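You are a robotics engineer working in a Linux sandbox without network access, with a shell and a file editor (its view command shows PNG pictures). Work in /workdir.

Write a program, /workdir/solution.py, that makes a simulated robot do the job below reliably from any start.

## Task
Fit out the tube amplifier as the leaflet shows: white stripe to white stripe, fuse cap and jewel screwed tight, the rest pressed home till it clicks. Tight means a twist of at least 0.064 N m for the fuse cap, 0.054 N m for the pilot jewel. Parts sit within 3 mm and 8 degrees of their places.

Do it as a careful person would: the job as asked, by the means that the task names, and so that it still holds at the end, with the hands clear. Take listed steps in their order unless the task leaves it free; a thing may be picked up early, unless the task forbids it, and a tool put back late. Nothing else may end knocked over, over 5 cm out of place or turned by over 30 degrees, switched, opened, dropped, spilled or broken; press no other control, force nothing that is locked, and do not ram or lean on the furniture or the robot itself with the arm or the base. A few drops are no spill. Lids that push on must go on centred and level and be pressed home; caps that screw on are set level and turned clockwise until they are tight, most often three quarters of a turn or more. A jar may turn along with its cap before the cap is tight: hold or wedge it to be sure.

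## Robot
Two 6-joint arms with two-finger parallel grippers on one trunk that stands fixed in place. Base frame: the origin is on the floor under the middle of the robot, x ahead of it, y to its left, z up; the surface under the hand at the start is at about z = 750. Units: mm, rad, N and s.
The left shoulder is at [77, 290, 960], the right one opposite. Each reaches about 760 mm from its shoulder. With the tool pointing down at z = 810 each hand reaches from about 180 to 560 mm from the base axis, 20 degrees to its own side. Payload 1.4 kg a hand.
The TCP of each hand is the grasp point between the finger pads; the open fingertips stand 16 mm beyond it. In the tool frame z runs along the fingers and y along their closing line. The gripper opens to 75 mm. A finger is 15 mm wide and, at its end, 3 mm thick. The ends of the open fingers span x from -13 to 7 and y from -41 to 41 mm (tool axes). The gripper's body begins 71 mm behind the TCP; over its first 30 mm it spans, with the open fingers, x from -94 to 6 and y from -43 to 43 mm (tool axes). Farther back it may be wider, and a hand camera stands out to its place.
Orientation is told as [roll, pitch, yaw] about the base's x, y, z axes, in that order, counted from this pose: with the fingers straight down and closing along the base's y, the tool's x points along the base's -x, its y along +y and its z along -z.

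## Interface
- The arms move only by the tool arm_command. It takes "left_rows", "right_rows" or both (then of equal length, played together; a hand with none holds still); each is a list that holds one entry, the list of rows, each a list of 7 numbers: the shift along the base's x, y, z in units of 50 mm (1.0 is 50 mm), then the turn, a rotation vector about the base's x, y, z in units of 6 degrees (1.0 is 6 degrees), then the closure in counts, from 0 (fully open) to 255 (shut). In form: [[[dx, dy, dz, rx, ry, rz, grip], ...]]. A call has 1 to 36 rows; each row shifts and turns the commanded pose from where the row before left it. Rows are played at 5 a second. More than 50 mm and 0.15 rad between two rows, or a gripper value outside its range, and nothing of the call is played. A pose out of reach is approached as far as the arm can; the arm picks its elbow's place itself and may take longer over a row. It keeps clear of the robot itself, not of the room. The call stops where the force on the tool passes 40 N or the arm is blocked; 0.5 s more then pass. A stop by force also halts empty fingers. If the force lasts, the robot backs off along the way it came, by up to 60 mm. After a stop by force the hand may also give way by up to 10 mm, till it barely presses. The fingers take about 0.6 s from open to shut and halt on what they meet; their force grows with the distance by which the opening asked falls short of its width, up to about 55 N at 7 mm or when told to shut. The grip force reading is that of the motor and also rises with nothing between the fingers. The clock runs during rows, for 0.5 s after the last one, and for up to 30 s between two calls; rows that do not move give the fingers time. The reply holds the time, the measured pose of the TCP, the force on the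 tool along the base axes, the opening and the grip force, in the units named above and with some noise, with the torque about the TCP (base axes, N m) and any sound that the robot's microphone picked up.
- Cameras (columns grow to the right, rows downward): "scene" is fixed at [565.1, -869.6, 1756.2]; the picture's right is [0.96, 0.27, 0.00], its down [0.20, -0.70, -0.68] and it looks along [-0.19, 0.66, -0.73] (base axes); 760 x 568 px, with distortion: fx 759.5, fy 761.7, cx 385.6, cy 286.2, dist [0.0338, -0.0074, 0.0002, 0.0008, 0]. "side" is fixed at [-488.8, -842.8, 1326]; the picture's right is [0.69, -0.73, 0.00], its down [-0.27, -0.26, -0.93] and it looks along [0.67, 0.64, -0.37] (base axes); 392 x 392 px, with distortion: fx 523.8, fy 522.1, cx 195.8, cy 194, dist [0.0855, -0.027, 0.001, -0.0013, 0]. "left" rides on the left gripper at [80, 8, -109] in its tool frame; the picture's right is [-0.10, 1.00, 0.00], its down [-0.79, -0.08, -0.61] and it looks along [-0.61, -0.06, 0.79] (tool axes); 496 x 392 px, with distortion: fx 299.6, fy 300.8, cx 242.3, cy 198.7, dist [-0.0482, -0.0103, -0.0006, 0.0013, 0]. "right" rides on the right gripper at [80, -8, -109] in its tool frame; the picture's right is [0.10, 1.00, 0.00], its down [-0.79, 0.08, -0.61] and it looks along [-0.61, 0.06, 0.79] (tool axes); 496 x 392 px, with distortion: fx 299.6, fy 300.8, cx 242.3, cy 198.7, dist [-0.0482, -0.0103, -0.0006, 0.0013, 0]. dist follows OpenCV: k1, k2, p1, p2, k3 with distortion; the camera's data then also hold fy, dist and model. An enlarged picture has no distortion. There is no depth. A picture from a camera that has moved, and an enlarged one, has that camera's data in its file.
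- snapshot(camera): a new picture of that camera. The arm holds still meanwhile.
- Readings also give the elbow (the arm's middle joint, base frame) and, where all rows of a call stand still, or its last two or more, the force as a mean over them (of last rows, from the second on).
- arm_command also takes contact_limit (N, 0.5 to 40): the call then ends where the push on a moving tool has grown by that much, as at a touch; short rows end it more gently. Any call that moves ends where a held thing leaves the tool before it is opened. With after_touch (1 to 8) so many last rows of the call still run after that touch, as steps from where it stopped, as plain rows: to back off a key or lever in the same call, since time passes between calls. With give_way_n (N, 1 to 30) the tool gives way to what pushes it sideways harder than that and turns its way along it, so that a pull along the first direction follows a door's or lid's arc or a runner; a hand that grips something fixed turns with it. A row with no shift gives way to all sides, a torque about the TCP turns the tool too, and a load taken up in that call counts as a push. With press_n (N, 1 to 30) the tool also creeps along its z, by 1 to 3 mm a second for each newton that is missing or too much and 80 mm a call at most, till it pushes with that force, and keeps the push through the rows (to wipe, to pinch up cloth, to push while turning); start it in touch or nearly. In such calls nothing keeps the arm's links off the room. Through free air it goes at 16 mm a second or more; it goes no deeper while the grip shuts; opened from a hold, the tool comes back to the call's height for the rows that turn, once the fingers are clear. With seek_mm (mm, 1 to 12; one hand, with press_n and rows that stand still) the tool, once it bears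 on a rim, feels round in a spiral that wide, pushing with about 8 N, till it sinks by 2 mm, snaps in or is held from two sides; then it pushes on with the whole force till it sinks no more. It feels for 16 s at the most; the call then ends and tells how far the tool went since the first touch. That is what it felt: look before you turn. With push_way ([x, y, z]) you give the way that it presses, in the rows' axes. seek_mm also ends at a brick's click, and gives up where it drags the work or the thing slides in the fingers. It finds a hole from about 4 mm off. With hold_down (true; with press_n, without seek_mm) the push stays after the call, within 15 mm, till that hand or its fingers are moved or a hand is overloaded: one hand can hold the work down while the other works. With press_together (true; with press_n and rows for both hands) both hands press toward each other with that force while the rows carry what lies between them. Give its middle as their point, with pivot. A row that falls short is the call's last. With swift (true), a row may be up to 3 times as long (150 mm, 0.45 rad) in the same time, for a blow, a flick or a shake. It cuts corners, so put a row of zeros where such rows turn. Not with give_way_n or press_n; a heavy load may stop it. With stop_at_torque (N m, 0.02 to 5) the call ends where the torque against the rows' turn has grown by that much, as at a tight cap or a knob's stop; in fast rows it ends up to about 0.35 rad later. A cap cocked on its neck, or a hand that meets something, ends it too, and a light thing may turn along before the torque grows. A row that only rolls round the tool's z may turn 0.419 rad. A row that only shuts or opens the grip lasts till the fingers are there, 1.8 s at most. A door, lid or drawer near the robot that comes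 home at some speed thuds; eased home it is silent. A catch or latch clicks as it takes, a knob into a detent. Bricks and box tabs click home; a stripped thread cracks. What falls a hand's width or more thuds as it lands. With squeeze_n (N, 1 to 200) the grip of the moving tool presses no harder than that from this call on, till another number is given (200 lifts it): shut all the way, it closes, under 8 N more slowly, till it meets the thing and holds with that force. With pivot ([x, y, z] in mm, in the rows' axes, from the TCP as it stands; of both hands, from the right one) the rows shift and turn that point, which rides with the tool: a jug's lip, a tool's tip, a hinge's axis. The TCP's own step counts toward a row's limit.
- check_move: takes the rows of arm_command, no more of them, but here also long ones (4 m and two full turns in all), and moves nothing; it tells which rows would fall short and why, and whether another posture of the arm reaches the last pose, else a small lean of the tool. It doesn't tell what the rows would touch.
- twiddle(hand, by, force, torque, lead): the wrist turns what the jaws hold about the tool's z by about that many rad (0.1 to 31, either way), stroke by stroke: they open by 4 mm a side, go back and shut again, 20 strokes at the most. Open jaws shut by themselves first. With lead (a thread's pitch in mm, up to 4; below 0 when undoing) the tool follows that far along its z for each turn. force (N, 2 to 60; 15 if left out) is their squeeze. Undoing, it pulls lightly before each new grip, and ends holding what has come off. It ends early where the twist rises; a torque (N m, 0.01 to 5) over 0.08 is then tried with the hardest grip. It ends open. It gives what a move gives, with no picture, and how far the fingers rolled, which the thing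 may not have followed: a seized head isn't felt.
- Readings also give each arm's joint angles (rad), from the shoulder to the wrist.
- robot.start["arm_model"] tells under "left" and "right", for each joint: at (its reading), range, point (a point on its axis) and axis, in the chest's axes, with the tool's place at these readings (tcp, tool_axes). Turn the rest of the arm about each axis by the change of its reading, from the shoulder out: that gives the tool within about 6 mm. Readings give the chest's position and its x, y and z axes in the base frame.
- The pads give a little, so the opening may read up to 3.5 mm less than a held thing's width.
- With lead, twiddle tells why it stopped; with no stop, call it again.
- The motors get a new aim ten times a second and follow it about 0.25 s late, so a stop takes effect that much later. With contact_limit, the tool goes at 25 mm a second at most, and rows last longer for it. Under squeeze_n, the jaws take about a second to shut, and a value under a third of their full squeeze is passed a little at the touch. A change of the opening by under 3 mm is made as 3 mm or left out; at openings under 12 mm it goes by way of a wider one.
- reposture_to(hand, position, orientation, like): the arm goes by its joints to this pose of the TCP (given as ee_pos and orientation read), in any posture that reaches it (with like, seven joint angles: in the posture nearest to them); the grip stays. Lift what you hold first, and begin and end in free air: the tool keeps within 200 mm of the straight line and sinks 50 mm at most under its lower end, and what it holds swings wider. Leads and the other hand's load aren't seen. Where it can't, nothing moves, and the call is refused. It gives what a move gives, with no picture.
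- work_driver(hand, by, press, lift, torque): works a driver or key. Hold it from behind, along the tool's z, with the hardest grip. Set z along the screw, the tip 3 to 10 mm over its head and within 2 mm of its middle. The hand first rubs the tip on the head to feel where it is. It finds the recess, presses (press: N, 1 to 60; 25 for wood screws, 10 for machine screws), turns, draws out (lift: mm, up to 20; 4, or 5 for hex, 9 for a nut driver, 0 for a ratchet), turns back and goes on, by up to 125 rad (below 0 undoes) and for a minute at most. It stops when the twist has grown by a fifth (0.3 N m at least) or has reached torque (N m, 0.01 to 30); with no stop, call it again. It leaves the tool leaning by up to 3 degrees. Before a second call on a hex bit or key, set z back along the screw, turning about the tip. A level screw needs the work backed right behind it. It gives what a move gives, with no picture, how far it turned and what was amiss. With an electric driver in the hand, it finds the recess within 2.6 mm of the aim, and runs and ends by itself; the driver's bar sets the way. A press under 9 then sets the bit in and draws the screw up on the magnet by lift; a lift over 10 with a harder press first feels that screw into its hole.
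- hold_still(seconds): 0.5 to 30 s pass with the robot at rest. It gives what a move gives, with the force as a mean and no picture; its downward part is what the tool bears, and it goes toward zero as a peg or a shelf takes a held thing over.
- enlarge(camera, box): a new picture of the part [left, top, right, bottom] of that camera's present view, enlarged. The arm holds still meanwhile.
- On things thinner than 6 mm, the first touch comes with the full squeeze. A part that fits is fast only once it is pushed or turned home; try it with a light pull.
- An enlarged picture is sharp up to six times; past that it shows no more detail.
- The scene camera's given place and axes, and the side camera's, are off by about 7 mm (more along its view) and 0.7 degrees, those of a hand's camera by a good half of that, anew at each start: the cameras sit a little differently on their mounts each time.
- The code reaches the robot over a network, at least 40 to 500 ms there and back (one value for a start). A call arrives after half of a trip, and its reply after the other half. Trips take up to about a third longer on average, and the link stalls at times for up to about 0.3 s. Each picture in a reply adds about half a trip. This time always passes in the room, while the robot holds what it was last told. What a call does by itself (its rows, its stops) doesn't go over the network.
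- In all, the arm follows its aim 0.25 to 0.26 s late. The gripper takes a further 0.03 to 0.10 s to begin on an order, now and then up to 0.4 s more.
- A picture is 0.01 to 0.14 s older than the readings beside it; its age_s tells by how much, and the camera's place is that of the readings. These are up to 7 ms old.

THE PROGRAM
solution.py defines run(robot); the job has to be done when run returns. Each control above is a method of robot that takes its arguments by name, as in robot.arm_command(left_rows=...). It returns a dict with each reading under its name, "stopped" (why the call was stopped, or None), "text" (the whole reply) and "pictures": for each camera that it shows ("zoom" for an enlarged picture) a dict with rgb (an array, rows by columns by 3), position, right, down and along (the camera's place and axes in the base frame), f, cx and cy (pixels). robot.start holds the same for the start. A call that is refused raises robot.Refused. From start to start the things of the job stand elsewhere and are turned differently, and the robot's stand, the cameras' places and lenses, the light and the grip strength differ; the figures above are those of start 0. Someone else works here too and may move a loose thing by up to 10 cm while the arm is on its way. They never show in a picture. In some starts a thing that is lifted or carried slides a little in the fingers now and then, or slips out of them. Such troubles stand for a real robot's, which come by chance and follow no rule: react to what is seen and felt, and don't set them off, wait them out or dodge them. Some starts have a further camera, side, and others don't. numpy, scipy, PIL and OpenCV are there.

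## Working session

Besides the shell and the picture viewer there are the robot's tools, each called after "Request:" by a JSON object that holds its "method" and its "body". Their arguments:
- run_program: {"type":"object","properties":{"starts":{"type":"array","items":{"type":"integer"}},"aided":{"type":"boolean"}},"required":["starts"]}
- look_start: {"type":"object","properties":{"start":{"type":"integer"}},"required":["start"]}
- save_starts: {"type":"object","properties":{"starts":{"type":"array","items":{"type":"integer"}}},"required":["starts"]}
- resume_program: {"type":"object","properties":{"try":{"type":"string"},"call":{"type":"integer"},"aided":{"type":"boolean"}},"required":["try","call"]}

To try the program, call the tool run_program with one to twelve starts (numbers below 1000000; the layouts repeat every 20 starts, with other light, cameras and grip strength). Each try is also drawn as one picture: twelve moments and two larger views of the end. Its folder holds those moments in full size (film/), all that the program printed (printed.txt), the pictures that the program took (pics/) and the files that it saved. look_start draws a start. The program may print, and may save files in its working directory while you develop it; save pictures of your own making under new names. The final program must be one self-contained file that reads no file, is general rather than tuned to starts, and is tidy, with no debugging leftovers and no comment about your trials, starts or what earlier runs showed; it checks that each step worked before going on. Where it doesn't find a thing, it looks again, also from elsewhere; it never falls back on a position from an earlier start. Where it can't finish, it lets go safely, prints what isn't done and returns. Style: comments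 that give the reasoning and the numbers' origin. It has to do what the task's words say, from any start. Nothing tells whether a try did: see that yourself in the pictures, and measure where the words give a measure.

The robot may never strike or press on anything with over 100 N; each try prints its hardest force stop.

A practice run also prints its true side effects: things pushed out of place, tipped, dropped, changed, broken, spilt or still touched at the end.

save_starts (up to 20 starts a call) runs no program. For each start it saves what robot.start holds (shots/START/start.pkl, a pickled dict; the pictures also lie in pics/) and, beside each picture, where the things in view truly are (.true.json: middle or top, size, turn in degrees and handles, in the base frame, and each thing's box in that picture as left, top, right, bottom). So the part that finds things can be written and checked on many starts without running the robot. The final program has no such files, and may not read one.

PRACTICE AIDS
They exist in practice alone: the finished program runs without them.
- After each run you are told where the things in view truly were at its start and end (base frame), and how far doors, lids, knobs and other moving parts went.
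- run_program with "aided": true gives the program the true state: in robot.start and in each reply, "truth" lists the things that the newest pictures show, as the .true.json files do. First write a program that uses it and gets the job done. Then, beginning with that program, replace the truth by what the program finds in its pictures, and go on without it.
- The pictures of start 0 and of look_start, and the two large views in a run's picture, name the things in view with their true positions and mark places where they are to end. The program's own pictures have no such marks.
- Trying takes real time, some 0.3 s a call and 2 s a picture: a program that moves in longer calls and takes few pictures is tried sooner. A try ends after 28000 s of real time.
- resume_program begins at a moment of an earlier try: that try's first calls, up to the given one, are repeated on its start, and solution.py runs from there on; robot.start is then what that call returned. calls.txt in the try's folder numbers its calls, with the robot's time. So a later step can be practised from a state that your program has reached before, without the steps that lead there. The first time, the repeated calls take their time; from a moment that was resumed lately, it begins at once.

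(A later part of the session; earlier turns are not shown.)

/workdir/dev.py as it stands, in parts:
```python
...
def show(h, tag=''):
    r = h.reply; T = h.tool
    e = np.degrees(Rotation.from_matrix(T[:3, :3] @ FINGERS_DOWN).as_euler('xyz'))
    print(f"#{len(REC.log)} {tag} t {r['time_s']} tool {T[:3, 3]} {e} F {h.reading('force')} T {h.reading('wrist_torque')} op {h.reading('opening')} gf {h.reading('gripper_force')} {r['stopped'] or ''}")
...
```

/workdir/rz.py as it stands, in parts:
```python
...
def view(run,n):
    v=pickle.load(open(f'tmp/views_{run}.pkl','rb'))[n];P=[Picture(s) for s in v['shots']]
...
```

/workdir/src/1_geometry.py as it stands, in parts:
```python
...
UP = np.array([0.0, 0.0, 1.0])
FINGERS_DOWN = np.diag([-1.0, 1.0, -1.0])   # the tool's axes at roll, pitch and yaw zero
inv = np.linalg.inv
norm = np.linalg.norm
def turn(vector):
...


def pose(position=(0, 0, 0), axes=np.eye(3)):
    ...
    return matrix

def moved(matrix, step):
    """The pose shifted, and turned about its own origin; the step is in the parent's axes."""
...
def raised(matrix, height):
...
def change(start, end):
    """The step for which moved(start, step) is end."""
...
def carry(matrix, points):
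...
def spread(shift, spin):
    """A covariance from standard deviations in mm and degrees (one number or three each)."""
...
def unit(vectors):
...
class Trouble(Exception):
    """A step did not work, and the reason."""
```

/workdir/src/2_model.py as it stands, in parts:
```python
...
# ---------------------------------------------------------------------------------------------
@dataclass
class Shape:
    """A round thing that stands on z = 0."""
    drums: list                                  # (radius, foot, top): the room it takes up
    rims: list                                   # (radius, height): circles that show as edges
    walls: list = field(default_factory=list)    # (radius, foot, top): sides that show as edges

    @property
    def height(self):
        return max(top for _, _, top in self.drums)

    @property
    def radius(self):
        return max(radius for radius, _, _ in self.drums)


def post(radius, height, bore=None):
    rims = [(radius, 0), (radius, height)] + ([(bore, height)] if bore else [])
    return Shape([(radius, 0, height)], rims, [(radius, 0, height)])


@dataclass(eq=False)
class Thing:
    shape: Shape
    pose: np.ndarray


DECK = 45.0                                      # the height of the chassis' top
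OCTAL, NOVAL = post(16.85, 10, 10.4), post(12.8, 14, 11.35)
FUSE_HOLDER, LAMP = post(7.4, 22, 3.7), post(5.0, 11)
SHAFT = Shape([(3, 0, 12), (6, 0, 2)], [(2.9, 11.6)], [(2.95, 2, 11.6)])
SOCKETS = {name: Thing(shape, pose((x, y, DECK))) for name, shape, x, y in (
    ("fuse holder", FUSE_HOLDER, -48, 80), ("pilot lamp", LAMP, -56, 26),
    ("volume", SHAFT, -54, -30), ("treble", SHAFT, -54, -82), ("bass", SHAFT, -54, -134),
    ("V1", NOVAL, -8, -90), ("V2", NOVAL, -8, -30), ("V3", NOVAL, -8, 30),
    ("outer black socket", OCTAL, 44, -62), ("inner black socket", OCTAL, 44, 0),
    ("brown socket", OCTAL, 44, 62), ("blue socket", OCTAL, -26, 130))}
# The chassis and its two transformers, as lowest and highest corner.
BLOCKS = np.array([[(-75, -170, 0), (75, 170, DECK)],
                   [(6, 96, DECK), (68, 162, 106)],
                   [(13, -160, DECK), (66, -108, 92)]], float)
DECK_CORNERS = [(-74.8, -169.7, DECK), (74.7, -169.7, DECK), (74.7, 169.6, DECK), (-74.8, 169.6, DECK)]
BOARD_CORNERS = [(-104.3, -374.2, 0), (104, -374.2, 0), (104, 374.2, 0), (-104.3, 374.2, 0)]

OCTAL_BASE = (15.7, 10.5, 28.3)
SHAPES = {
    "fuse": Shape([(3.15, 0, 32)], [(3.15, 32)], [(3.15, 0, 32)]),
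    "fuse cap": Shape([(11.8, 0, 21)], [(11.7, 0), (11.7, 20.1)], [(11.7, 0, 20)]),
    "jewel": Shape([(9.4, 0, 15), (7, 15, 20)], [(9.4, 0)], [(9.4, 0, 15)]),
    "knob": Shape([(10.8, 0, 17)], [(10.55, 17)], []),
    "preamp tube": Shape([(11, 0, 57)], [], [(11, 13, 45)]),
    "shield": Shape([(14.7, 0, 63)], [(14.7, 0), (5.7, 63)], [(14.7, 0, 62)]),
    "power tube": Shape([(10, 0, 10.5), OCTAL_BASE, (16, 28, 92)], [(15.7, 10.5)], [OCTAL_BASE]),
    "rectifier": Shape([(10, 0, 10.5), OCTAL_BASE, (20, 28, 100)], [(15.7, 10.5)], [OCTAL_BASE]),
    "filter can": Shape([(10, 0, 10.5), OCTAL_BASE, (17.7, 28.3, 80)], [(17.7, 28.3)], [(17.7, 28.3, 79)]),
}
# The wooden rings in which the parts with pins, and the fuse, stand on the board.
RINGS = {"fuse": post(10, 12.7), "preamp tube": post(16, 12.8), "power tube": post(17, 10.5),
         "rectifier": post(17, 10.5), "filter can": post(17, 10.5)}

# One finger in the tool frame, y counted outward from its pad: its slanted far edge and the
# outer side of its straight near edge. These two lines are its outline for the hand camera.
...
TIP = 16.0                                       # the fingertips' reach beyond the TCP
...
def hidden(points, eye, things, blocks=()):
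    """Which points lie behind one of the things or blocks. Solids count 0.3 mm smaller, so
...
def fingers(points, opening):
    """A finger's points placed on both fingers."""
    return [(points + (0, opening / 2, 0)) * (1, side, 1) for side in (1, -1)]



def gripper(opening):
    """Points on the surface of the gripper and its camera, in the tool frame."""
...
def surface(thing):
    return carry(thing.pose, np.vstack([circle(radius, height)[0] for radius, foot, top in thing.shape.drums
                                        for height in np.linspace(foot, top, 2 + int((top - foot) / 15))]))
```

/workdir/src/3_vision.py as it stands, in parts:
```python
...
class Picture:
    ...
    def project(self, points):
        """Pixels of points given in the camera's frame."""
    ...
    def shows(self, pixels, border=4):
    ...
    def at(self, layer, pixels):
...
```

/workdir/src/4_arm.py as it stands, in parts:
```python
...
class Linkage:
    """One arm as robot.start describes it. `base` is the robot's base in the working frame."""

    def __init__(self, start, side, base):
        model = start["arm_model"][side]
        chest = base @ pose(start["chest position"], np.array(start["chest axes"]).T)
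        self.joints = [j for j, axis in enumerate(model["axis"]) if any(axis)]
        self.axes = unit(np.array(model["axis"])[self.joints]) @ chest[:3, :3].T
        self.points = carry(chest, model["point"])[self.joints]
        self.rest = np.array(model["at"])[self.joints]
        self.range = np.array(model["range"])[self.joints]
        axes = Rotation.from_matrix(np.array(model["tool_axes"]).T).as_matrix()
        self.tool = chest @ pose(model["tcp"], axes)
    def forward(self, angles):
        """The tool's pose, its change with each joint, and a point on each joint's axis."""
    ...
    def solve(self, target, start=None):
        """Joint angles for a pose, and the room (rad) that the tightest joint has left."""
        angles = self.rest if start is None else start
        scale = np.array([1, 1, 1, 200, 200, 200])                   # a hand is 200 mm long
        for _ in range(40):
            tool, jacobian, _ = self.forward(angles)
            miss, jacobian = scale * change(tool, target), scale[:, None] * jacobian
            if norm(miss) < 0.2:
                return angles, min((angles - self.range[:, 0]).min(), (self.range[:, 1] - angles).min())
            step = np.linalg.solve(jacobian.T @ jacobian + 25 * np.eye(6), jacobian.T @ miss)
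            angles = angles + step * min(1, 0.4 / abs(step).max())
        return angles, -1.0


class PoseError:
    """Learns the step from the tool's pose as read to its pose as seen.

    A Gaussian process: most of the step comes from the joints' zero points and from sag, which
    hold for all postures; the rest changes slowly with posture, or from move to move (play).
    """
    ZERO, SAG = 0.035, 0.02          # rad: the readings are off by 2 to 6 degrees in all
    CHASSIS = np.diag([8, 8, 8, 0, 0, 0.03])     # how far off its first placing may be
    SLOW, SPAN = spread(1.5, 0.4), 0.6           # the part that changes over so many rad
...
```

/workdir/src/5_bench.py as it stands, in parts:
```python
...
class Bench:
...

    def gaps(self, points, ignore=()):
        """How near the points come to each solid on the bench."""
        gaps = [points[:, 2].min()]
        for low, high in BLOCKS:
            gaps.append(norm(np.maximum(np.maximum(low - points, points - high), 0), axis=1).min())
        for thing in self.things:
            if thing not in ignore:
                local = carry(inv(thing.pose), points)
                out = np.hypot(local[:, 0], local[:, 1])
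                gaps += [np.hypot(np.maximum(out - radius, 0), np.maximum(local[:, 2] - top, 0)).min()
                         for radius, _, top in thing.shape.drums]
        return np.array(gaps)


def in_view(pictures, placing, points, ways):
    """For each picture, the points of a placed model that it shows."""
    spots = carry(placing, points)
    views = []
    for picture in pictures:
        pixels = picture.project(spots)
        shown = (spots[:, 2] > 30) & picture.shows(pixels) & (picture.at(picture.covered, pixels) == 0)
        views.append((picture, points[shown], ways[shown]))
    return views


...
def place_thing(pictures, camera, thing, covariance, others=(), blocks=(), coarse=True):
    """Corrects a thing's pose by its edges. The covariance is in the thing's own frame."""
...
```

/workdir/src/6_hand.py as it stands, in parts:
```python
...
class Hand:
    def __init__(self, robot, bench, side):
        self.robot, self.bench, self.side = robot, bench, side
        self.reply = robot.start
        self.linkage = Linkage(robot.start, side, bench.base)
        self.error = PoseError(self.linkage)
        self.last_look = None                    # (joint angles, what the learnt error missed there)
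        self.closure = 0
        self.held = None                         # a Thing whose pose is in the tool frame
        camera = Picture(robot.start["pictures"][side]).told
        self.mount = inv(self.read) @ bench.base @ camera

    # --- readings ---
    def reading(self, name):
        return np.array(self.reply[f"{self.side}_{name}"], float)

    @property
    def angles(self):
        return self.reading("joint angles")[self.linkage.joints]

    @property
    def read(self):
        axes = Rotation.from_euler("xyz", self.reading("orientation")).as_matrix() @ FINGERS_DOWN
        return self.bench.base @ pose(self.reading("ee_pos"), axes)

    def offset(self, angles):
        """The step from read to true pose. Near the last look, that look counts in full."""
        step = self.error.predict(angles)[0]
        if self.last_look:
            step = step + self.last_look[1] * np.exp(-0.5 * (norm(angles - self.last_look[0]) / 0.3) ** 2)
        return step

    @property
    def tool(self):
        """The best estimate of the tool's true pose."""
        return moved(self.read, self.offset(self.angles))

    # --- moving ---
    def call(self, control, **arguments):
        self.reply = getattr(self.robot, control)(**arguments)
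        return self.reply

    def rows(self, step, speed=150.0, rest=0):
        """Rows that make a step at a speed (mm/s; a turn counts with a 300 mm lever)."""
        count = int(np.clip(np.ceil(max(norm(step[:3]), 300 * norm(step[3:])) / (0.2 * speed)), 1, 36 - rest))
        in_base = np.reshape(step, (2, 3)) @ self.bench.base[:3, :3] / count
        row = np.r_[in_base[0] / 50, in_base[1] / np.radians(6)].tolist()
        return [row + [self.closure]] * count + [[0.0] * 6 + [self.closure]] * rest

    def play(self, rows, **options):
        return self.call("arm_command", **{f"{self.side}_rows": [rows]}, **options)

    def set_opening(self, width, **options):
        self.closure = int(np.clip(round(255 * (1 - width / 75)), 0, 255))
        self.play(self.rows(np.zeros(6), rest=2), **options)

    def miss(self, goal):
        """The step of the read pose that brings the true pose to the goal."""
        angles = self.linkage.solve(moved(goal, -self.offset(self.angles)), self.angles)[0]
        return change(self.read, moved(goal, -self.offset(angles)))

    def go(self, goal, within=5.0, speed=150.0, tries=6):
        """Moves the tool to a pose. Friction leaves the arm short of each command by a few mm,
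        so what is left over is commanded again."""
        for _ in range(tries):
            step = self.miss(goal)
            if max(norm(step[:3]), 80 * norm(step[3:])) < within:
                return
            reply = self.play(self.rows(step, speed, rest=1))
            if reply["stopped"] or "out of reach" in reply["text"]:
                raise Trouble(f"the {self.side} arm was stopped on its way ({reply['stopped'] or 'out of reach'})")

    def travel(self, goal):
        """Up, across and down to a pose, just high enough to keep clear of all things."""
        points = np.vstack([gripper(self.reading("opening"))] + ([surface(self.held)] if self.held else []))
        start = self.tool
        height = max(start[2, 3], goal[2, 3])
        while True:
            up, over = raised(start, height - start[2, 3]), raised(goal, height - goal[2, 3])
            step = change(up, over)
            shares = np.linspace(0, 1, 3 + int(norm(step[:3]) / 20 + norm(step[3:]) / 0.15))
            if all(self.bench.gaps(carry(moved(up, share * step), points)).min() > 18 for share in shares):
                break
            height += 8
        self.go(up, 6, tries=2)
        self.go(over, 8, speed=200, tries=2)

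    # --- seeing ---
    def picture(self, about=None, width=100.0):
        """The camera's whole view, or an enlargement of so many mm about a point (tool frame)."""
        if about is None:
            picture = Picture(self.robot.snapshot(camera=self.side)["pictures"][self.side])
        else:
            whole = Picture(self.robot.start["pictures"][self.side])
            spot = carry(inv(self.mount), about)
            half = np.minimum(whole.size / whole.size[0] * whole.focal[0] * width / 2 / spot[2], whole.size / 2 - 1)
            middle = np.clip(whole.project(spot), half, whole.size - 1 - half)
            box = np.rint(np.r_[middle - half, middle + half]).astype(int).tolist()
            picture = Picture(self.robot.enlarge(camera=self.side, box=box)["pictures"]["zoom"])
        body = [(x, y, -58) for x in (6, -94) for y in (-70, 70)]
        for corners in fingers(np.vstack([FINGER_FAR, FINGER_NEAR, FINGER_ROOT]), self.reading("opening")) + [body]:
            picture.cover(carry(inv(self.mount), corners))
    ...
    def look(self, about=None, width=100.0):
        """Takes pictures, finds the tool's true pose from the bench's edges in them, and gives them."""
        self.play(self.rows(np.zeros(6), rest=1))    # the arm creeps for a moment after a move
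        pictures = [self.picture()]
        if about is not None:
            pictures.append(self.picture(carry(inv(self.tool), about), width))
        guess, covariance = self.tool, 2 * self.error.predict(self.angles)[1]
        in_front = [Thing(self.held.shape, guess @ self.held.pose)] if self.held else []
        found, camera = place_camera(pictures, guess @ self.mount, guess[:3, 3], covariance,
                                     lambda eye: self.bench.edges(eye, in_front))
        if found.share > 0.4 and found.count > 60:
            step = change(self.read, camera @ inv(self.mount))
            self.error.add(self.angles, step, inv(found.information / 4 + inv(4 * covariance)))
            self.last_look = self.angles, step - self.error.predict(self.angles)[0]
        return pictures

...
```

```bash
cd /workdir; cp -r src tmp/src_old; python3 - <<'E'
import re
s=open('src/2_model.py').read()
a=s.index('@dataclass\nclass Shape');b=s.index('def post(')
s=s[:a]+'''@dataclass
class Shape:
    """A round thing that stands on z = 0."""
    drums: list                                  # (radius, foot, top): its solid body
    rims: list                                   # (radius, height): circles that show as edges
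    walls: list = field(default_factory=list)    # (radius, foot, top): sides that show as edges
    glass: list = field(default_factory=list)    # drums that take up room but hide nothing
    mark: tuple = None                           # (x, z, 1) of a white stripe, (x, z, -1) of a pointer

    @property
    def height(self):
        return max(top for _, _, top in self.drums + self.glass)

    @property
    def radius(self):
        return max(radius for radius, _, _ in self.drums + self.glass)

    def __add__(self, other):
        return Shape(self.drums + other.drums, self.rims + other.rims, self.walls + other.walls,
                     self.glass + other.glass, self.mark)


'''+s[b:]
s=s.replace('''def post(radius, height, bore=None):
    rims = [(radius, 0), (radius, height)] + ([(bore, height)] if bore else [])
    return Shape([(radius, 0, height)], rims, [(radius, 0, height)])''','''def post(radius, height, bore=None, mark=None):
    rims = [(radius, 0), (radius, height)] + ([(bore, height)] if bore else [])
    return Shape([(radius, 0, height)], rims, [(radius, 0, height)], mark=mark)''')
s=s.replace('post(16.85, 10, 10.4)','post(16.85, 10, 10.4, (-13.6, 10, 1))')
a=s.index('OCTAL_BASE = ');b=s.index('# One finger in the tool frame')
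s=s[:a]+'''

@dataclass(eq=False)
class Kind:
    """A kind of part and how it is handled. Heights on the chassis are those of its foot."""
    name: str
    shape: Shape
    ring: Shape                # the wooden ring that it stands in on the board, if any
    tips: float                # how far above its foot the fingertips end
    mouth: float               # its height over the deck when it meets its socket's rim
    seat: float                # its height over the deck when it is home
    fixing: str = "click"      # "click", "thread" or "loose"

    @property
    def standing(self):
        return self.shape + self.ring if self.ring else self.shape


def octal(radius, drums, rims, walls=(), glass=()):
    """A part on an eight-pin base of this radius."""
    return Shape([(radius, 10, 28), *drums], [(radius, 10), (radius, 28), *rims],
                 [(radius, 10, 28), *walls], [(10, 0, 10), *glass], (-radius - 0.2, 19, 1))


# Of the glass tubes, the mica discs inside show best.
FUSE = Kind("fuse", Shape([(3.15, 0, 32)], [(3.15, 0.3), (3.15, 6.8), (3.15, 25.6), (3.15, 32.1)],
                          [(3.1, 0, 6.5), (2.95, 7, 25), (3.1, 25.5, 32)]),
            post(10, 12.7), 24, 22, 1.3, "loose")
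FUSE_CAP = Kind("fuse cap", Shape([(11.7, 0, 20.2), (10.7, 0, 21.3)], [(11.7, 0.5), (11.65, 20.2), (10.7, 21.4)],
                                  [(11.8, 0, 20)]), None, 7, 22, 15.7, "thread")
JEWEL = Kind("jewel", Shape([(9.3, 0, 13.8), (8.3, 0, 15), (6, 15, 19)], [(9.5, 0.2), (9.3, 13.8), (8.3, 15.2)],
                            [(9.5, 0, 14)]), None, 4, 11, 0.2, "thread")
KNOB = Kind("knob", Shape([(10.6, 0, 17)], [(10.65, 0.6), (10.55, 16.95)], [(10.7, 0, 16)], mark=(7.3, 17, -1)),
            None, 4, 12, 2.4)
PREAMP = Kind("preamp tube", Shape([(9.2, 13.8, 50)], [(10.45, 5.7), (9.25, 13.8), (9.3, 36.5)],
                                   [(10.9, 6, 45)], [(10.9, 0, 57)]), post(16, 12.8), 28, 9, 2.7)
SHIELD = Kind("shield", Shape([(14.7, 0, 62.2), (13.6, 0, 63.2)], [(14.8, 0), (14.7, 62.2), (13.6, 63.2), (6, 63.2)],
                              [(14.75, 0, 62)]), None, 36, 14, 0.7)
POWER = Kind("power tube", octal(16, [(11.9, 35.5, 84)], [(12.8, 35.2), (12, 70.8)], glass=[(15, 28, 92)]),
             post(17, 10), 50, 10, 0.3)
RECTIFIER = Kind("rectifier", octal(16, [(11.8, 37.5, 92)], [(11.9, 37.4), (11.85, 79.9)], glass=[(19.5, 28, 100)]),
                 post(17, 10), 55, 10, 0.3)
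CAN = Kind("filter can", octal(17.45, [(17.7, 28, 77), (15.9, 77, 80)], [(17.75, 77), (15.95, 80)], [(17.7, 28, 77)]),
           post(17, 10), 50, 10, 0.3)

LEAFLET = [(FUSE, "fuse holder"), (FUSE_CAP, "fuse holder"), (JEWEL, "pilot lamp"),
           (KNOB, "volume"), (KNOB, "treble"), (KNOB, "bass"),
           (PREAMP, "V1"), (PREAMP, "V2"), (PREAMP, "V3"), (SHIELD, "V1"), (SHIELD, "V2"), (SHIELD, "V3"),
           (POWER, "outer black socket"), (POWER, "inner black socket"),
           (CAN, "blue socket"), (RECTIFIER, "brown socket")]

'''+s[b:]
s=s.replace('''    pose: np.ndarray


DECK''','''    pose: np.ndarray
    kind: "Kind" = None


DECK''')
s=s.replace('''for side in (1, -1)]



def gripper''','''for side in (1, -1)]


def gripper''')
s=s.replace('''    return carry(thing.pose, np.vstack([circle(radius, height)[0] for radius, foot, top in thing.shape.drums
''','''    return carry(thing.pose, np.vstack([circle(radius, height)[0]
                                        for radius, foot, top in thing.shape.drums + thing.shape.glass
''')
open('src/2_model.py','w').write(s)

s=open('src/5_bench.py').read()
a=s.index('    def gaps(');b=s.index('def in_view(')
s=s[:a]+'''    def solids(self, points, ignore=()):
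        """For each solid on the bench: how far beside it the points are, and the height of its top."""
        yield np.zeros(len(points)), 0.0
        for low, high in BLOCKS:
            yield norm(np.maximum(np.maximum(low - points, points - high), 0)[:, :2], axis=1), high[2]
        for thing in self.things:
            if thing not in ignore:
                out = norm(points[:, :2] - thing.pose[:2, 3], axis=1)
                for radius, _, top in thing.shape.drums + thing.shape.glass:
                    yield np.maximum(out - radius, 0), thing.pose[2, 3] + top

    def gap(self, points, ignore=()):
        """How near the points come to anything."""
        return min(np.hypot(beside, np.maximum(points[:, 2] - top, 0)).min()
                   for beside, top in self.solids(points, ignore))

    def lift(self, points, margin):
        """How far the points have to be raised to be a margin clear of everything."""
        return max(top + margin - points[beside < margin, 2].min(initial=np.inf)
                   for beside, top in self.solids(points))


'''+s[b:]
s+='''

def mark_turn(picture, camera, thing, others=(), blocks=()):
    """By how much (rad) a thing's stripe or pointer is turned from where its pose puts it, or
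    None if it doesn't show. The marks are 1.6 to 3.6 mm wide."""
    x, z, sign = thing.shape.mark
    angles = np.radians(np.arange(-180, 180))
    tone, shown = 0, True
    for out, up in ((-1.5, 0), (0, 0), (1.5, 0)) if abs(x) < thing.shape.radius - 2 and z <= 17 else ((0, -3), (0, 0), (0, 3)):
        points = carry(thing.pose, np.c_[(x + out) * np.cos(angles), (x + out) * np.sin(angles), 0 * angles + z + up])
        pixels = picture.project(carry(inv(camera), points))
        tone = tone + sign * picture.at(picture.tone, pixels).min(1) / 3
        shown &= (picture.shows(pixels) & (picture.at(picture.covered, pixels) == 0)
                  & ~hidden(points, camera[:3, 3], [thing, *others], blocks))
    flank = int(np.degrees(3.8 / abs(x)))
    contrast = tone - np.maximum(np.roll(tone, flank), np.roll(tone, -flank))
    contrast *= shown & np.roll(shown, flank) & np.roll(shown, -flank)
    if contrast.max() < 2.0:
        return None
    near = np.arange(-flank, flank + 1) + contrast.argmax()
    on_mark = contrast[near % 360] > contrast.max() / 2
    return np.radians(near[on_mark].mean() - 180)
'''
open('src/5_bench.py','w').write(s)

s=open('src/4_arm.py').read()
s=s.replace('''in the working frame."""

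    def __init__(self, start, side, base):''','''in the working frame."""
    STIFFNESS = 1000.0 * np.array([80, 80, 80, 10, 10, 10])    # N mm per rad, from force against lag

    def __init__(self, start, side, base):''')
s=s.replace('''        return angles, -1.0

''','''        return angles, -1.0

    def pushing(self, target, force, start=None):
        """The command under which the tool stays at the target while it pushes straight down.
        The joints are so soft that it lies about 3 mm lower and 3 mm nearer for each newton;
        a command straight below the target would shove the work sideways."""
        angles = self.solve(target, start)[0]
        tool, jacobian, _ = self.forward(angles)
        return moved(target, change(tool, self.forward(angles - force * jacobian[2] / self.STIFFNESS)[0]))

''')
open('src/4_arm.py','w').write(s)

s=open('src/6_hand.py').read()
s=s.replace('''        self.closure = 0
''','''        self.aim = self.read                     # the commanded pose, which the arm trails
        self.closure = 0
        self.heard = []
''')
a=s.index('    # --- moving ---');b=s.index('    # --- seeing ---')
s=s[:a]+'''    @property
    def part(self):
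        """The best estimate of the held part's true pose."""
        return self.tool @ self.held.pose

    def aim_for(self, goal):
        """What the tool's pose will read when it truly is at the goal."""
        angles = self.linkage.solve(moved(goal, -self.offset(self.angles)), self.angles)[0]
        return moved(goal, -self.offset(angles))

    def room(self, goal, force=0.0):
        """How far (rad) the tightest joint stays from its limit at a goal."""
        aim = self.aim_for(goal)
        return self.linkage.solve(self.linkage.pushing(aim, force) if force else aim)[1]

    # --- moving ---
    def steer(self, aims, speed=150.0, rest=1, **options):
        """Leads the command through poses at a speed (mm/s; a turn counts with a 300 mm lever).
        It gives why it was stopped, or None."""
        rows = []
        for aim in aims:
            step = change(self.aim, aim)
            count = int(max(1, np.ceil(max(norm(step[:3]), 300 * norm(step[3:])) / (0.2 * speed))))
            shift, spin = np.reshape(step, (2, 3)) @ self.bench.base[:3, :3] / count
            rows += [[*(shift / 50).tolist(), *(spin / np.radians(6)).tolist(), self.closure]] * count
            self.aim = aim
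        rows += [[0.0] * 6 + [self.closure]] * rest
        for first in range(0, len(rows), 36):
            self.reply = self.robot.arm_command(**{f"{self.side}_rows": [rows[first:first + 36]]}, **options)
            self.heard.append(str(self.reply.get("heard", "")))
            stop = self.reply["stopped"] or ("out of reach" if "out of reach" in self.reply["text"] else None)
            if stop:
                self.aim = self.read
                return stop
        return None

    def glide(self, aims, speed=150.0):
        """Steers where nothing should be in the way."""
        stop = self.steer(aims, speed)
        if stop:
            raise Trouble(f"the {self.side} arm was stopped on its way ({stop})")

    def set_opening(self, width, **options):
        self.closure = int(np.clip(round(255 * (1 - width / 75)), 0, 255))
        self.steer([], rest=2, **options)

    def go(self, goal, within=5.0, speed=150.0, tries=4):
        """Moves the tool to a pose. Friction leaves the arm short of each command by a few mm,
        so what is left over is commanded again."""
        for _ in range(tries):
            step = change(self.read, self.aim_for(goal))
            if max(norm(step[:3]), 80 * norm(step[3:])) < within:
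                return
            self.glide([moved(self.aim, step)], speed)

    def route(self, start, goal, points):
        """Poses that lead from above the start to above the goal in an arch, with the points
        (tool frame) 15 mm clear of all things."""
        step = change(start, goal)
        shares = np.linspace(0, 1, 2 + int(norm(step[:2]) / 15 + norm(step[3:]) / 0.15))
        poses = [moved(start, share * step) for share in shares]
        lifts = np.array([max(0, self.bench.lift(carry(each, points), 15)) for each in poses])
        corners = [0]
        while corners[-1] < len(poses) - 1:      # a string pulled taut over the heights
            here = corners[-1]
            slopes = (lifts[here + 1:] - lifts[here]) / (shares[here + 1:] - shares[here])
            corners.append(len(poses) - 1 - np.argmax(slopes[::-1] > slopes.max() - 1e-6))
        return [raised(poses[k], lifts[k]) for k in corners]

    def travel(self, goal):
        """Goes to a pose, or as low over it as is clear, over the things on the bench."""
        points = np.vstack([gripper(self.reading("opening"))] + ([surface(self.held)] if self.held else []))
        first, *others = self.route(self.tool, goal, points)
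        self.go(first, 6, speed=80, tries=2)
        sag = raised(np.eye(4), 3.0)
        self.glide([sag @ self.aim_for(each) for each in others], 180)

'''+s[b:]
s=s.replace("self.play(self.rows(np.zeros(6), rest=1))    # the arm creeps for a moment after a move","self.steer([])                           # the arm creeps for a moment after a move")
s=s.replace('''    @property
    def tool(self):
        """The best estimate of the tool's true pose."""
        return moved(self.read, self.offset(self.angles))
''','''    @property
    def tool(self):
        """The best estimate of the tool's true pose."""
        return moved(self.read, self.offset(self.angles))

    @property
    def camera(self):
        return self.tool @ self.mount
''')
open('src/6_hand.py','w').write(s)
E
cat > src/8_job.py <<'E'


# ---------------------------------------------------------------------------------------------
# Fitting one part
# ---------------------------------------------------------------------------------------------
def attitude(tilt, yaw):
    """The tool's axes with the fingers leaning forward by tilt and turned by yaw (degrees)."""
    return Rotation.from_euler("xyz", [0, -tilt, yaw], degrees=True).as_matrix() @ FINGERS_DOWN


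def grasp(part, tilt, yaw):
    """The tool's pose for a part that stands upright. Its axis crosses the middle of the pads'
    ends, 8 mm beyond the TCP."""
    tool = pose(axes=attitude(tilt, yaw)) @ pose((0, 0, -8))
    lowest = carry(tool, [(6, 0, TIP), (-5, 0, TIP)])[:, 2].min()
    return pose(part.pose[:3, 3] + (part.kind.tips - lowest) * UP) @ tool


def spun(matrix, angle):
    """The pose turned about its own z."""
    return matrix @ pose(axes=turn(angle * UP))


class Fitting:
    """Takes one part from the board and makes it fast on its socket."""
    # Fingers slip at about 1.1 times their squeeze, and a push is stopped at 40 N.
    SQUEEZE = {"click": 45, "thread": 30, "loose": 20}
    PUSHES = (4, 10, 16, 21, 26, 31, 36)

    def __init__(self, hand, part, socket):
        self.hand, self.bench, self.part, self.kind = hand, hand.bench, part, part.kind
        self.socket = socket
        self.goal = socket.pose                  # the part's place, as if it stood on the deck
        self.width = 2 * self.kind.shape.radius
        self.tilt = self.yaw = None

    def place(self, height):
        """The tool's pose that holds the part upright with its foot so high over the deck."""
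        return raised(self.goal, height) @ inv(self.hand.held.pose)

    @property
    def foot(self):
        return self.hand.part[2, 3] - DECK

    @property
    def approach(self):
        """The foot's height at which the part meets the first thing on its way down."""
        tops = [thing.pose[2, 3] + thing.shape.height - DECK for thing in self.bench.things
                if thing is not self.socket and norm(thing.pose[:2, 3] - self.socket.pose[:2, 3]) < 5]
        return max(tops + [self.kind.mouth])

    # --- planning ---
    def rate(self, tilt, yaw):
        """What speaks against an attitude: little room for the fingers, and a poor view."""
        take = grasp(self.part, tilt, yaw)
        leave = raised(self.goal, self.kind.seat) @ inv(self.part.pose) @ take
        cost = 0.03 * abs(tilt - 18) + 0.006 * abs(yaw)
        for tool, thing, extra in ((take, self.part, 14), (leave, self.socket, 10)):
            cost += 10 * np.exp(-self.bench.gap(carry(tool, gripper(self.width + extra)), [thing]) / 3)
            eye = (raised(tool, 15) @ self.hand.mount)[:3, 3]
            others = [other for other in self.bench.things if norm(other.pose[:2, 3] - thing.pose[:2, 3]) > 5]
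            cost += 2 * hidden(carry(thing.pose, circle(12, 14)[0]), eye, others, BLOCKS).mean()
        if self.kind.ring and self.kind.shape.mark:                  # a stripe shows only from the front
            facing = unit(eye - self.socket.pose[:3, 3])[:2] @ -self.goal[:2, 0] / norm(unit(eye - self.socket.pose[:3, 3])[:2])
            cost += 4 * max(0, 0.65 - facing)
        return cost

    def reaches(self, tilt, yaw):
        take = grasp(self.part, tilt, yaw)
        held = Thing(self.kind.shape, inv(take) @ self.part.pose)
        leave = raised(self.goal, self.kind.seat) @ inv(held.pose)
        if self.hand.room(leave, self.PUSHES[-1] if self.kind.fixing == "click" else 0) < 0.05:
            return False
        points = np.vstack([gripper(self.width), surface(held)])
        way = self.hand.route(take, raised(leave, self.approach - self.kind.seat + 15), points)
        return all(self.hand.room(each) > 0.1 for each in [take, raised(leave, self.kind.shape.height), *way])

    def plan(self):
        """Chooses the attitude, and gives its cost. Screwing needs the tool upright."""
        tilts = (0,) if self.kind.fixing == "thread" else (10, 15, 20, 25, 30, 35, 40)
        options = sorted((self.rate(tilt, yaw), tilt, yaw) for tilt in tilts for yaw in range(-75, 76, 15))
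        for cost, self.tilt, self.yaw in options:
            if cost < 8 and self.reaches(self.tilt, self.yaw):
                return cost
        return np.inf

    # --- seeing ---
    def look_at(self, matrix):
        """A look with a close-up of the part, as if it had this pose."""
        height = self.kind.shape.height
        return self.hand.look(carry(matrix, 0.4 * height * UP), 0.8 * height + 45)

    def others(self):
        return [thing for thing in self.bench.things if thing is not self.part]

    def see_standing(self, slack):
        """Measures the part where it stands on the board, within some mm of where it was."""
        pictures = self.look_at(self.part.pose)
        found, seen = place_thing(pictures, self.hand.camera, self.part, spread((slack, slack, 0.15), 0.1),
                                  self.others(), BLOCKS)
        if found.share < 0.4:
            raise Trouble(f"the {self.kind.name} is no longer where it stood")
        self.part.pose = pose(seen[:3, 3] * (1, 1, 0), self.part.pose[:3, :3])
        if self.kind.shape.mark:
            turned = mark_turn(pictures[1], self.hand.camera, self.part, self.others(), BLOCKS)
            self.part.pose = spun(self.part.pose, turned or 0)

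    def see_held(self, resting_at=None):
        """Measures how the part sits in the fingers. One view tells its distance poorly, so a
        slide is taken only if it explains the pictures better. Where the part rests on
        something, its height is known, and with that its distance."""
        hand = self.hand
        pictures = self.look_at(hand.part)
        if hand.reading("opening") < self.width - 4:
            raise Trouble(f"the {self.kind.name} slipped out of the fingers")
        guess = Thing(self.kind.shape, hand.part)
        near, far = spread((0.6, 0.6, 0.6), (0.8, 0.8, 0.1)), spread((2.5, 2.5, 6), (4, 4, 0.1))
        if resting_at is not None:
            guess.pose, near = raised(guess.pose, resting_at - self.foot), spread((1.5, 1.5, 0.25), (1.5, 1.5, 0.1))
        fits = [place_thing(pictures, hand.camera, guess, covariance, self.others(), BLOCKS, coarse)
                for covariance, coarse in ((near, False), (far, True))]
        found, seen = fits[int(fits[1][0].share > fits[0][0].share + 0.1)]
        if found.share > 0.35:
            hand.held.pose = inv(hand.tool) @ seen
        return pictures

    def match_stripes(self, picture):
        """Reads both stripes from one picture, so that the goal brings one over the other."""
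        hand = self.hand
        held = Thing(self.kind.shape, hand.part)
        hand.held.pose = spun(hand.held.pose, mark_turn(picture, hand.camera, held) or 0)
        if self.socket.shape.mark:
            self.goal = spun(self.socket.pose, mark_turn(picture, hand.camera, self.socket, [held], BLOCKS) or 0)

    # --- doing ---
    def shut(self):
        self.hand.set_opening(0, squeeze_n=self.SQUEEZE[self.kind.fixing])
        if abs(self.hand.reading("opening") - self.width + 1) > 3:
            raise Trouble(f"the fingers did not close on the {self.kind.name}")

    def take(self):
        hand, part = self.hand, self.part
        over = self.kind.shape.height - self.kind.tips + 12
        hand.set_opening(self.width + 14)
        hand.travel(raised(grasp(part, self.tilt, self.yaw), over))
        hand.look()
        hand.go(raised(grasp(part, self.tilt, self.yaw), over), 3)
        self.see_standing(3)
        hand.go(raised(grasp(part, self.tilt, self.yaw), over - 6), 1.5)
        hand.go(grasp(part, self.tilt, self.yaw), 1.5, speed=60)
        self.see_standing(0.5)
        hand.go(grasp(part, self.tilt, self.yaw), 1.2, speed=60)
        self.shut()
        self.see_standing(0.7)
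        hand.held = Thing(self.kind.shape, inv(hand.tool) @ part.pose)
        self.bench.things.remove(part)
        if self.kind.ring:
            self.bench.things.append(Thing(self.kind.ring, part.pose))
        hand.glide([raised(hand.aim, 25)], 50)

    def come_down(self, height):
        """Lines the part up just over a height. It sinks in short steps and is corrected on the
        way: a joint that turns back first has to cross 2 to 3 mm of friction and play."""
        hand = self.hand
        for above, look in ((12, True), (9, False), (6.5, False), (4.5, True), (3, False), (1.8, False)):
            if above < 12 and self.foot < height + above + 0.5:
                above = max(self.foot - height - 0.5, 1.0)
            hand.go(self.place(height + above), 0.4, speed=50, tries=1)
            if look:
                pictures = self.see_held()
                if self.kind.shape.mark and above == 12:
                    self.match_stripes(pictures[1])

    def enter(self):
        """Gets the part past its socket's rim. The play is only about 0.4 mm; a part that comes
        down on the rim is led round in growing circles under a light push until it drops in."""
        hand, mouth = self.hand, self.kind.mouth
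        for _ in range(5):
            self.come_down(mouth)
            hand.glide([raised(hand.aim, mouth - 3 - self.foot)], 15)
            for radii in ((2, 4.5), (4.5, 6.5), (6.5, 8), None):
                if self.foot < mouth - 1.5:
                    return
                if radii:
                    self.circle(mouth, 2.5, *radii)
            self.see_held(resting_at=mouth)
            hand.glide([hand.aim_for(self.place(mouth + 14))], 40)
        raise Trouble(f"the {self.kind.name} does not go in")

    def circle(self, height, force, first, last):
        """Two rounds of the command about the place. Some 3 mm of its radius go into friction."""
        hand = self.hand
        middle = hand.linkage.pushing(hand.aim_for(self.place(height)), force, hand.angles)
        hand.glide([pose(radius * np.array([np.cos(angle), np.sin(angle), 0])) @ middle for radius, angle in
                    zip(np.linspace(first, last, 16), np.arange(16) * np.pi / 4)] + [middle], 40)

    def push(self, height, *forces):
        """Leads the push on a part at this height through these forces."""
        hand = self.hand
        aim = hand.aim_for(self.place(height))
        return hand.steer([hand.linkage.pushing(aim, force, hand.angles) for force in forces], 50)

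    def press(self):
        """Pushes harder step by step until the part clicks. The arm's bending makes it read up
        to 3 mm too deep; deeper than that, the fingers are slipping."""
        hand, seat = self.hand, self.kind.seat
        hand.heard.clear()
        clicked = False
        for force in self.PUSHES:
            stop = self.push(seat, force)
            clicked = any("snap" in sound or "click" in sound for sound in hand.heard)
            astray = norm(hand.part[:2, 3] - self.goal[:2, 3]) > 5 or self.foot < seat - 6
            if clicked or stop or astray:
                break
        if not stop:
            self.push(seat, *np.arange(force - 6, 0, -6), 1)
        if not any("snap" in sound or "click" in sound for sound in hand.heard):
            raise Trouble(f"the {self.kind.name} did not click")

    def roll(self, height, yaw, **options):
        """Turns the upright tool about the socket's axis. The readings' error changes with the
        wrist's angle, so the way is led through a pose every 8 degrees."""
        hand = self.hand
        now = np.degrees(np.arctan2(-hand.tool[0, 1], hand.tool[1, 1]))
        return hand.steer([hand.aim_for(self.astride(height, each))
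                           for each in np.linspace(now, yaw, 2 + int(abs(yaw - now) / 8))[1:]], 220, **options)

    def astride(self, height, yaw):
        return grasp(Thing(self.kind.shape, raised(self.socket.pose, height), self.kind), 0, yaw)

    def twist(self):
        """The clockwise torque on the part. One reading has 0.04 N m of noise."""
        readings = []
        for _ in range(4):
            self.hand.steer([])
            readings.append(self.hand.reading("wrist_torque")[2])
        return np.mean(readings)

    def screw(self):
        """Clockwise strokes until the twist rises. The wrist's own friction takes up to 0.09 N m,
        so a reading of 0.16 leaves more than the 0.064 asked for."""
        hand, height = self.hand, self.kind.seat + 1.5
        free = [yaw for yaw in range(-105, 76, 15) if hand.room(self.astride(height, yaw)) > 0.12
                and self.bench.gap(carry(self.astride(height, yaw), gripper(self.width + 12))) > 2]
        for stroke in range(20):
            if self.roll(height, min(free), stop_at_torque=0.1):
                for _ in range(3):
                    hand.steer([moved(hand.aim, np.radians([0, 0, 0, 0, 0, -3]))])
                    if self.twist() > 0.16:
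                        hand.steer([hand.read])
                        return
            held, hand.held = hand.held, None
            hand.set_opening(self.width + 12)
            if stroke == 0:
                hand.look()
            self.roll(height, max(free))
            if stroke % 3 == 0:
                hand.look()
            hand.go(self.astride(height, max(free)), 1.2)
            self.shut()
            hand.held = held
        raise Trouble(f"the {self.kind.name} does not get tight")

    def let_go(self):
        hand = self.hand
        hand.held = None
        hand.set_opening(self.width + 10)
        hand.glide([raised(hand.aim, self.kind.shape.height - self.kind.tips + 15)], 50)

    def check(self):
        """Looks whether the part sits where it should."""
        seated = Thing(self.kind.shape, raised(self.goal, self.kind.seat))
        others = self.others()
        self.bench.things.append(seated)
        pictures = self.look_at(seated.pose)
        found, seen = place_thing(pictures, self.hand.camera, seated, spread((0.4, 0.4, 3), 0.5), others, BLOCKS)
        if found.share < 0.3 or norm(found.step[:3]) > 2:
            raise Trouble(f"the {self.kind.name} does not sit at its place")

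    def run(self):
        hand, kind = self.hand, self.kind
        self.take()
        hand.travel(self.place(self.approach + 15))
        hand.look()
        if self.approach > kind.mouth:
            self.come_down(self.approach)
        self.enter()
        if kind.fixing == "click":
            self.press()
        else:
            self.push(kind.seat + (2 if kind.fixing == "thread" else 0), 4)
        if kind.fixing == "thread":
            self.screw()
        else:
            self.push(kind.seat, 0)
        self.let_go()
        self.check()
E
```

```text
(no output)
```

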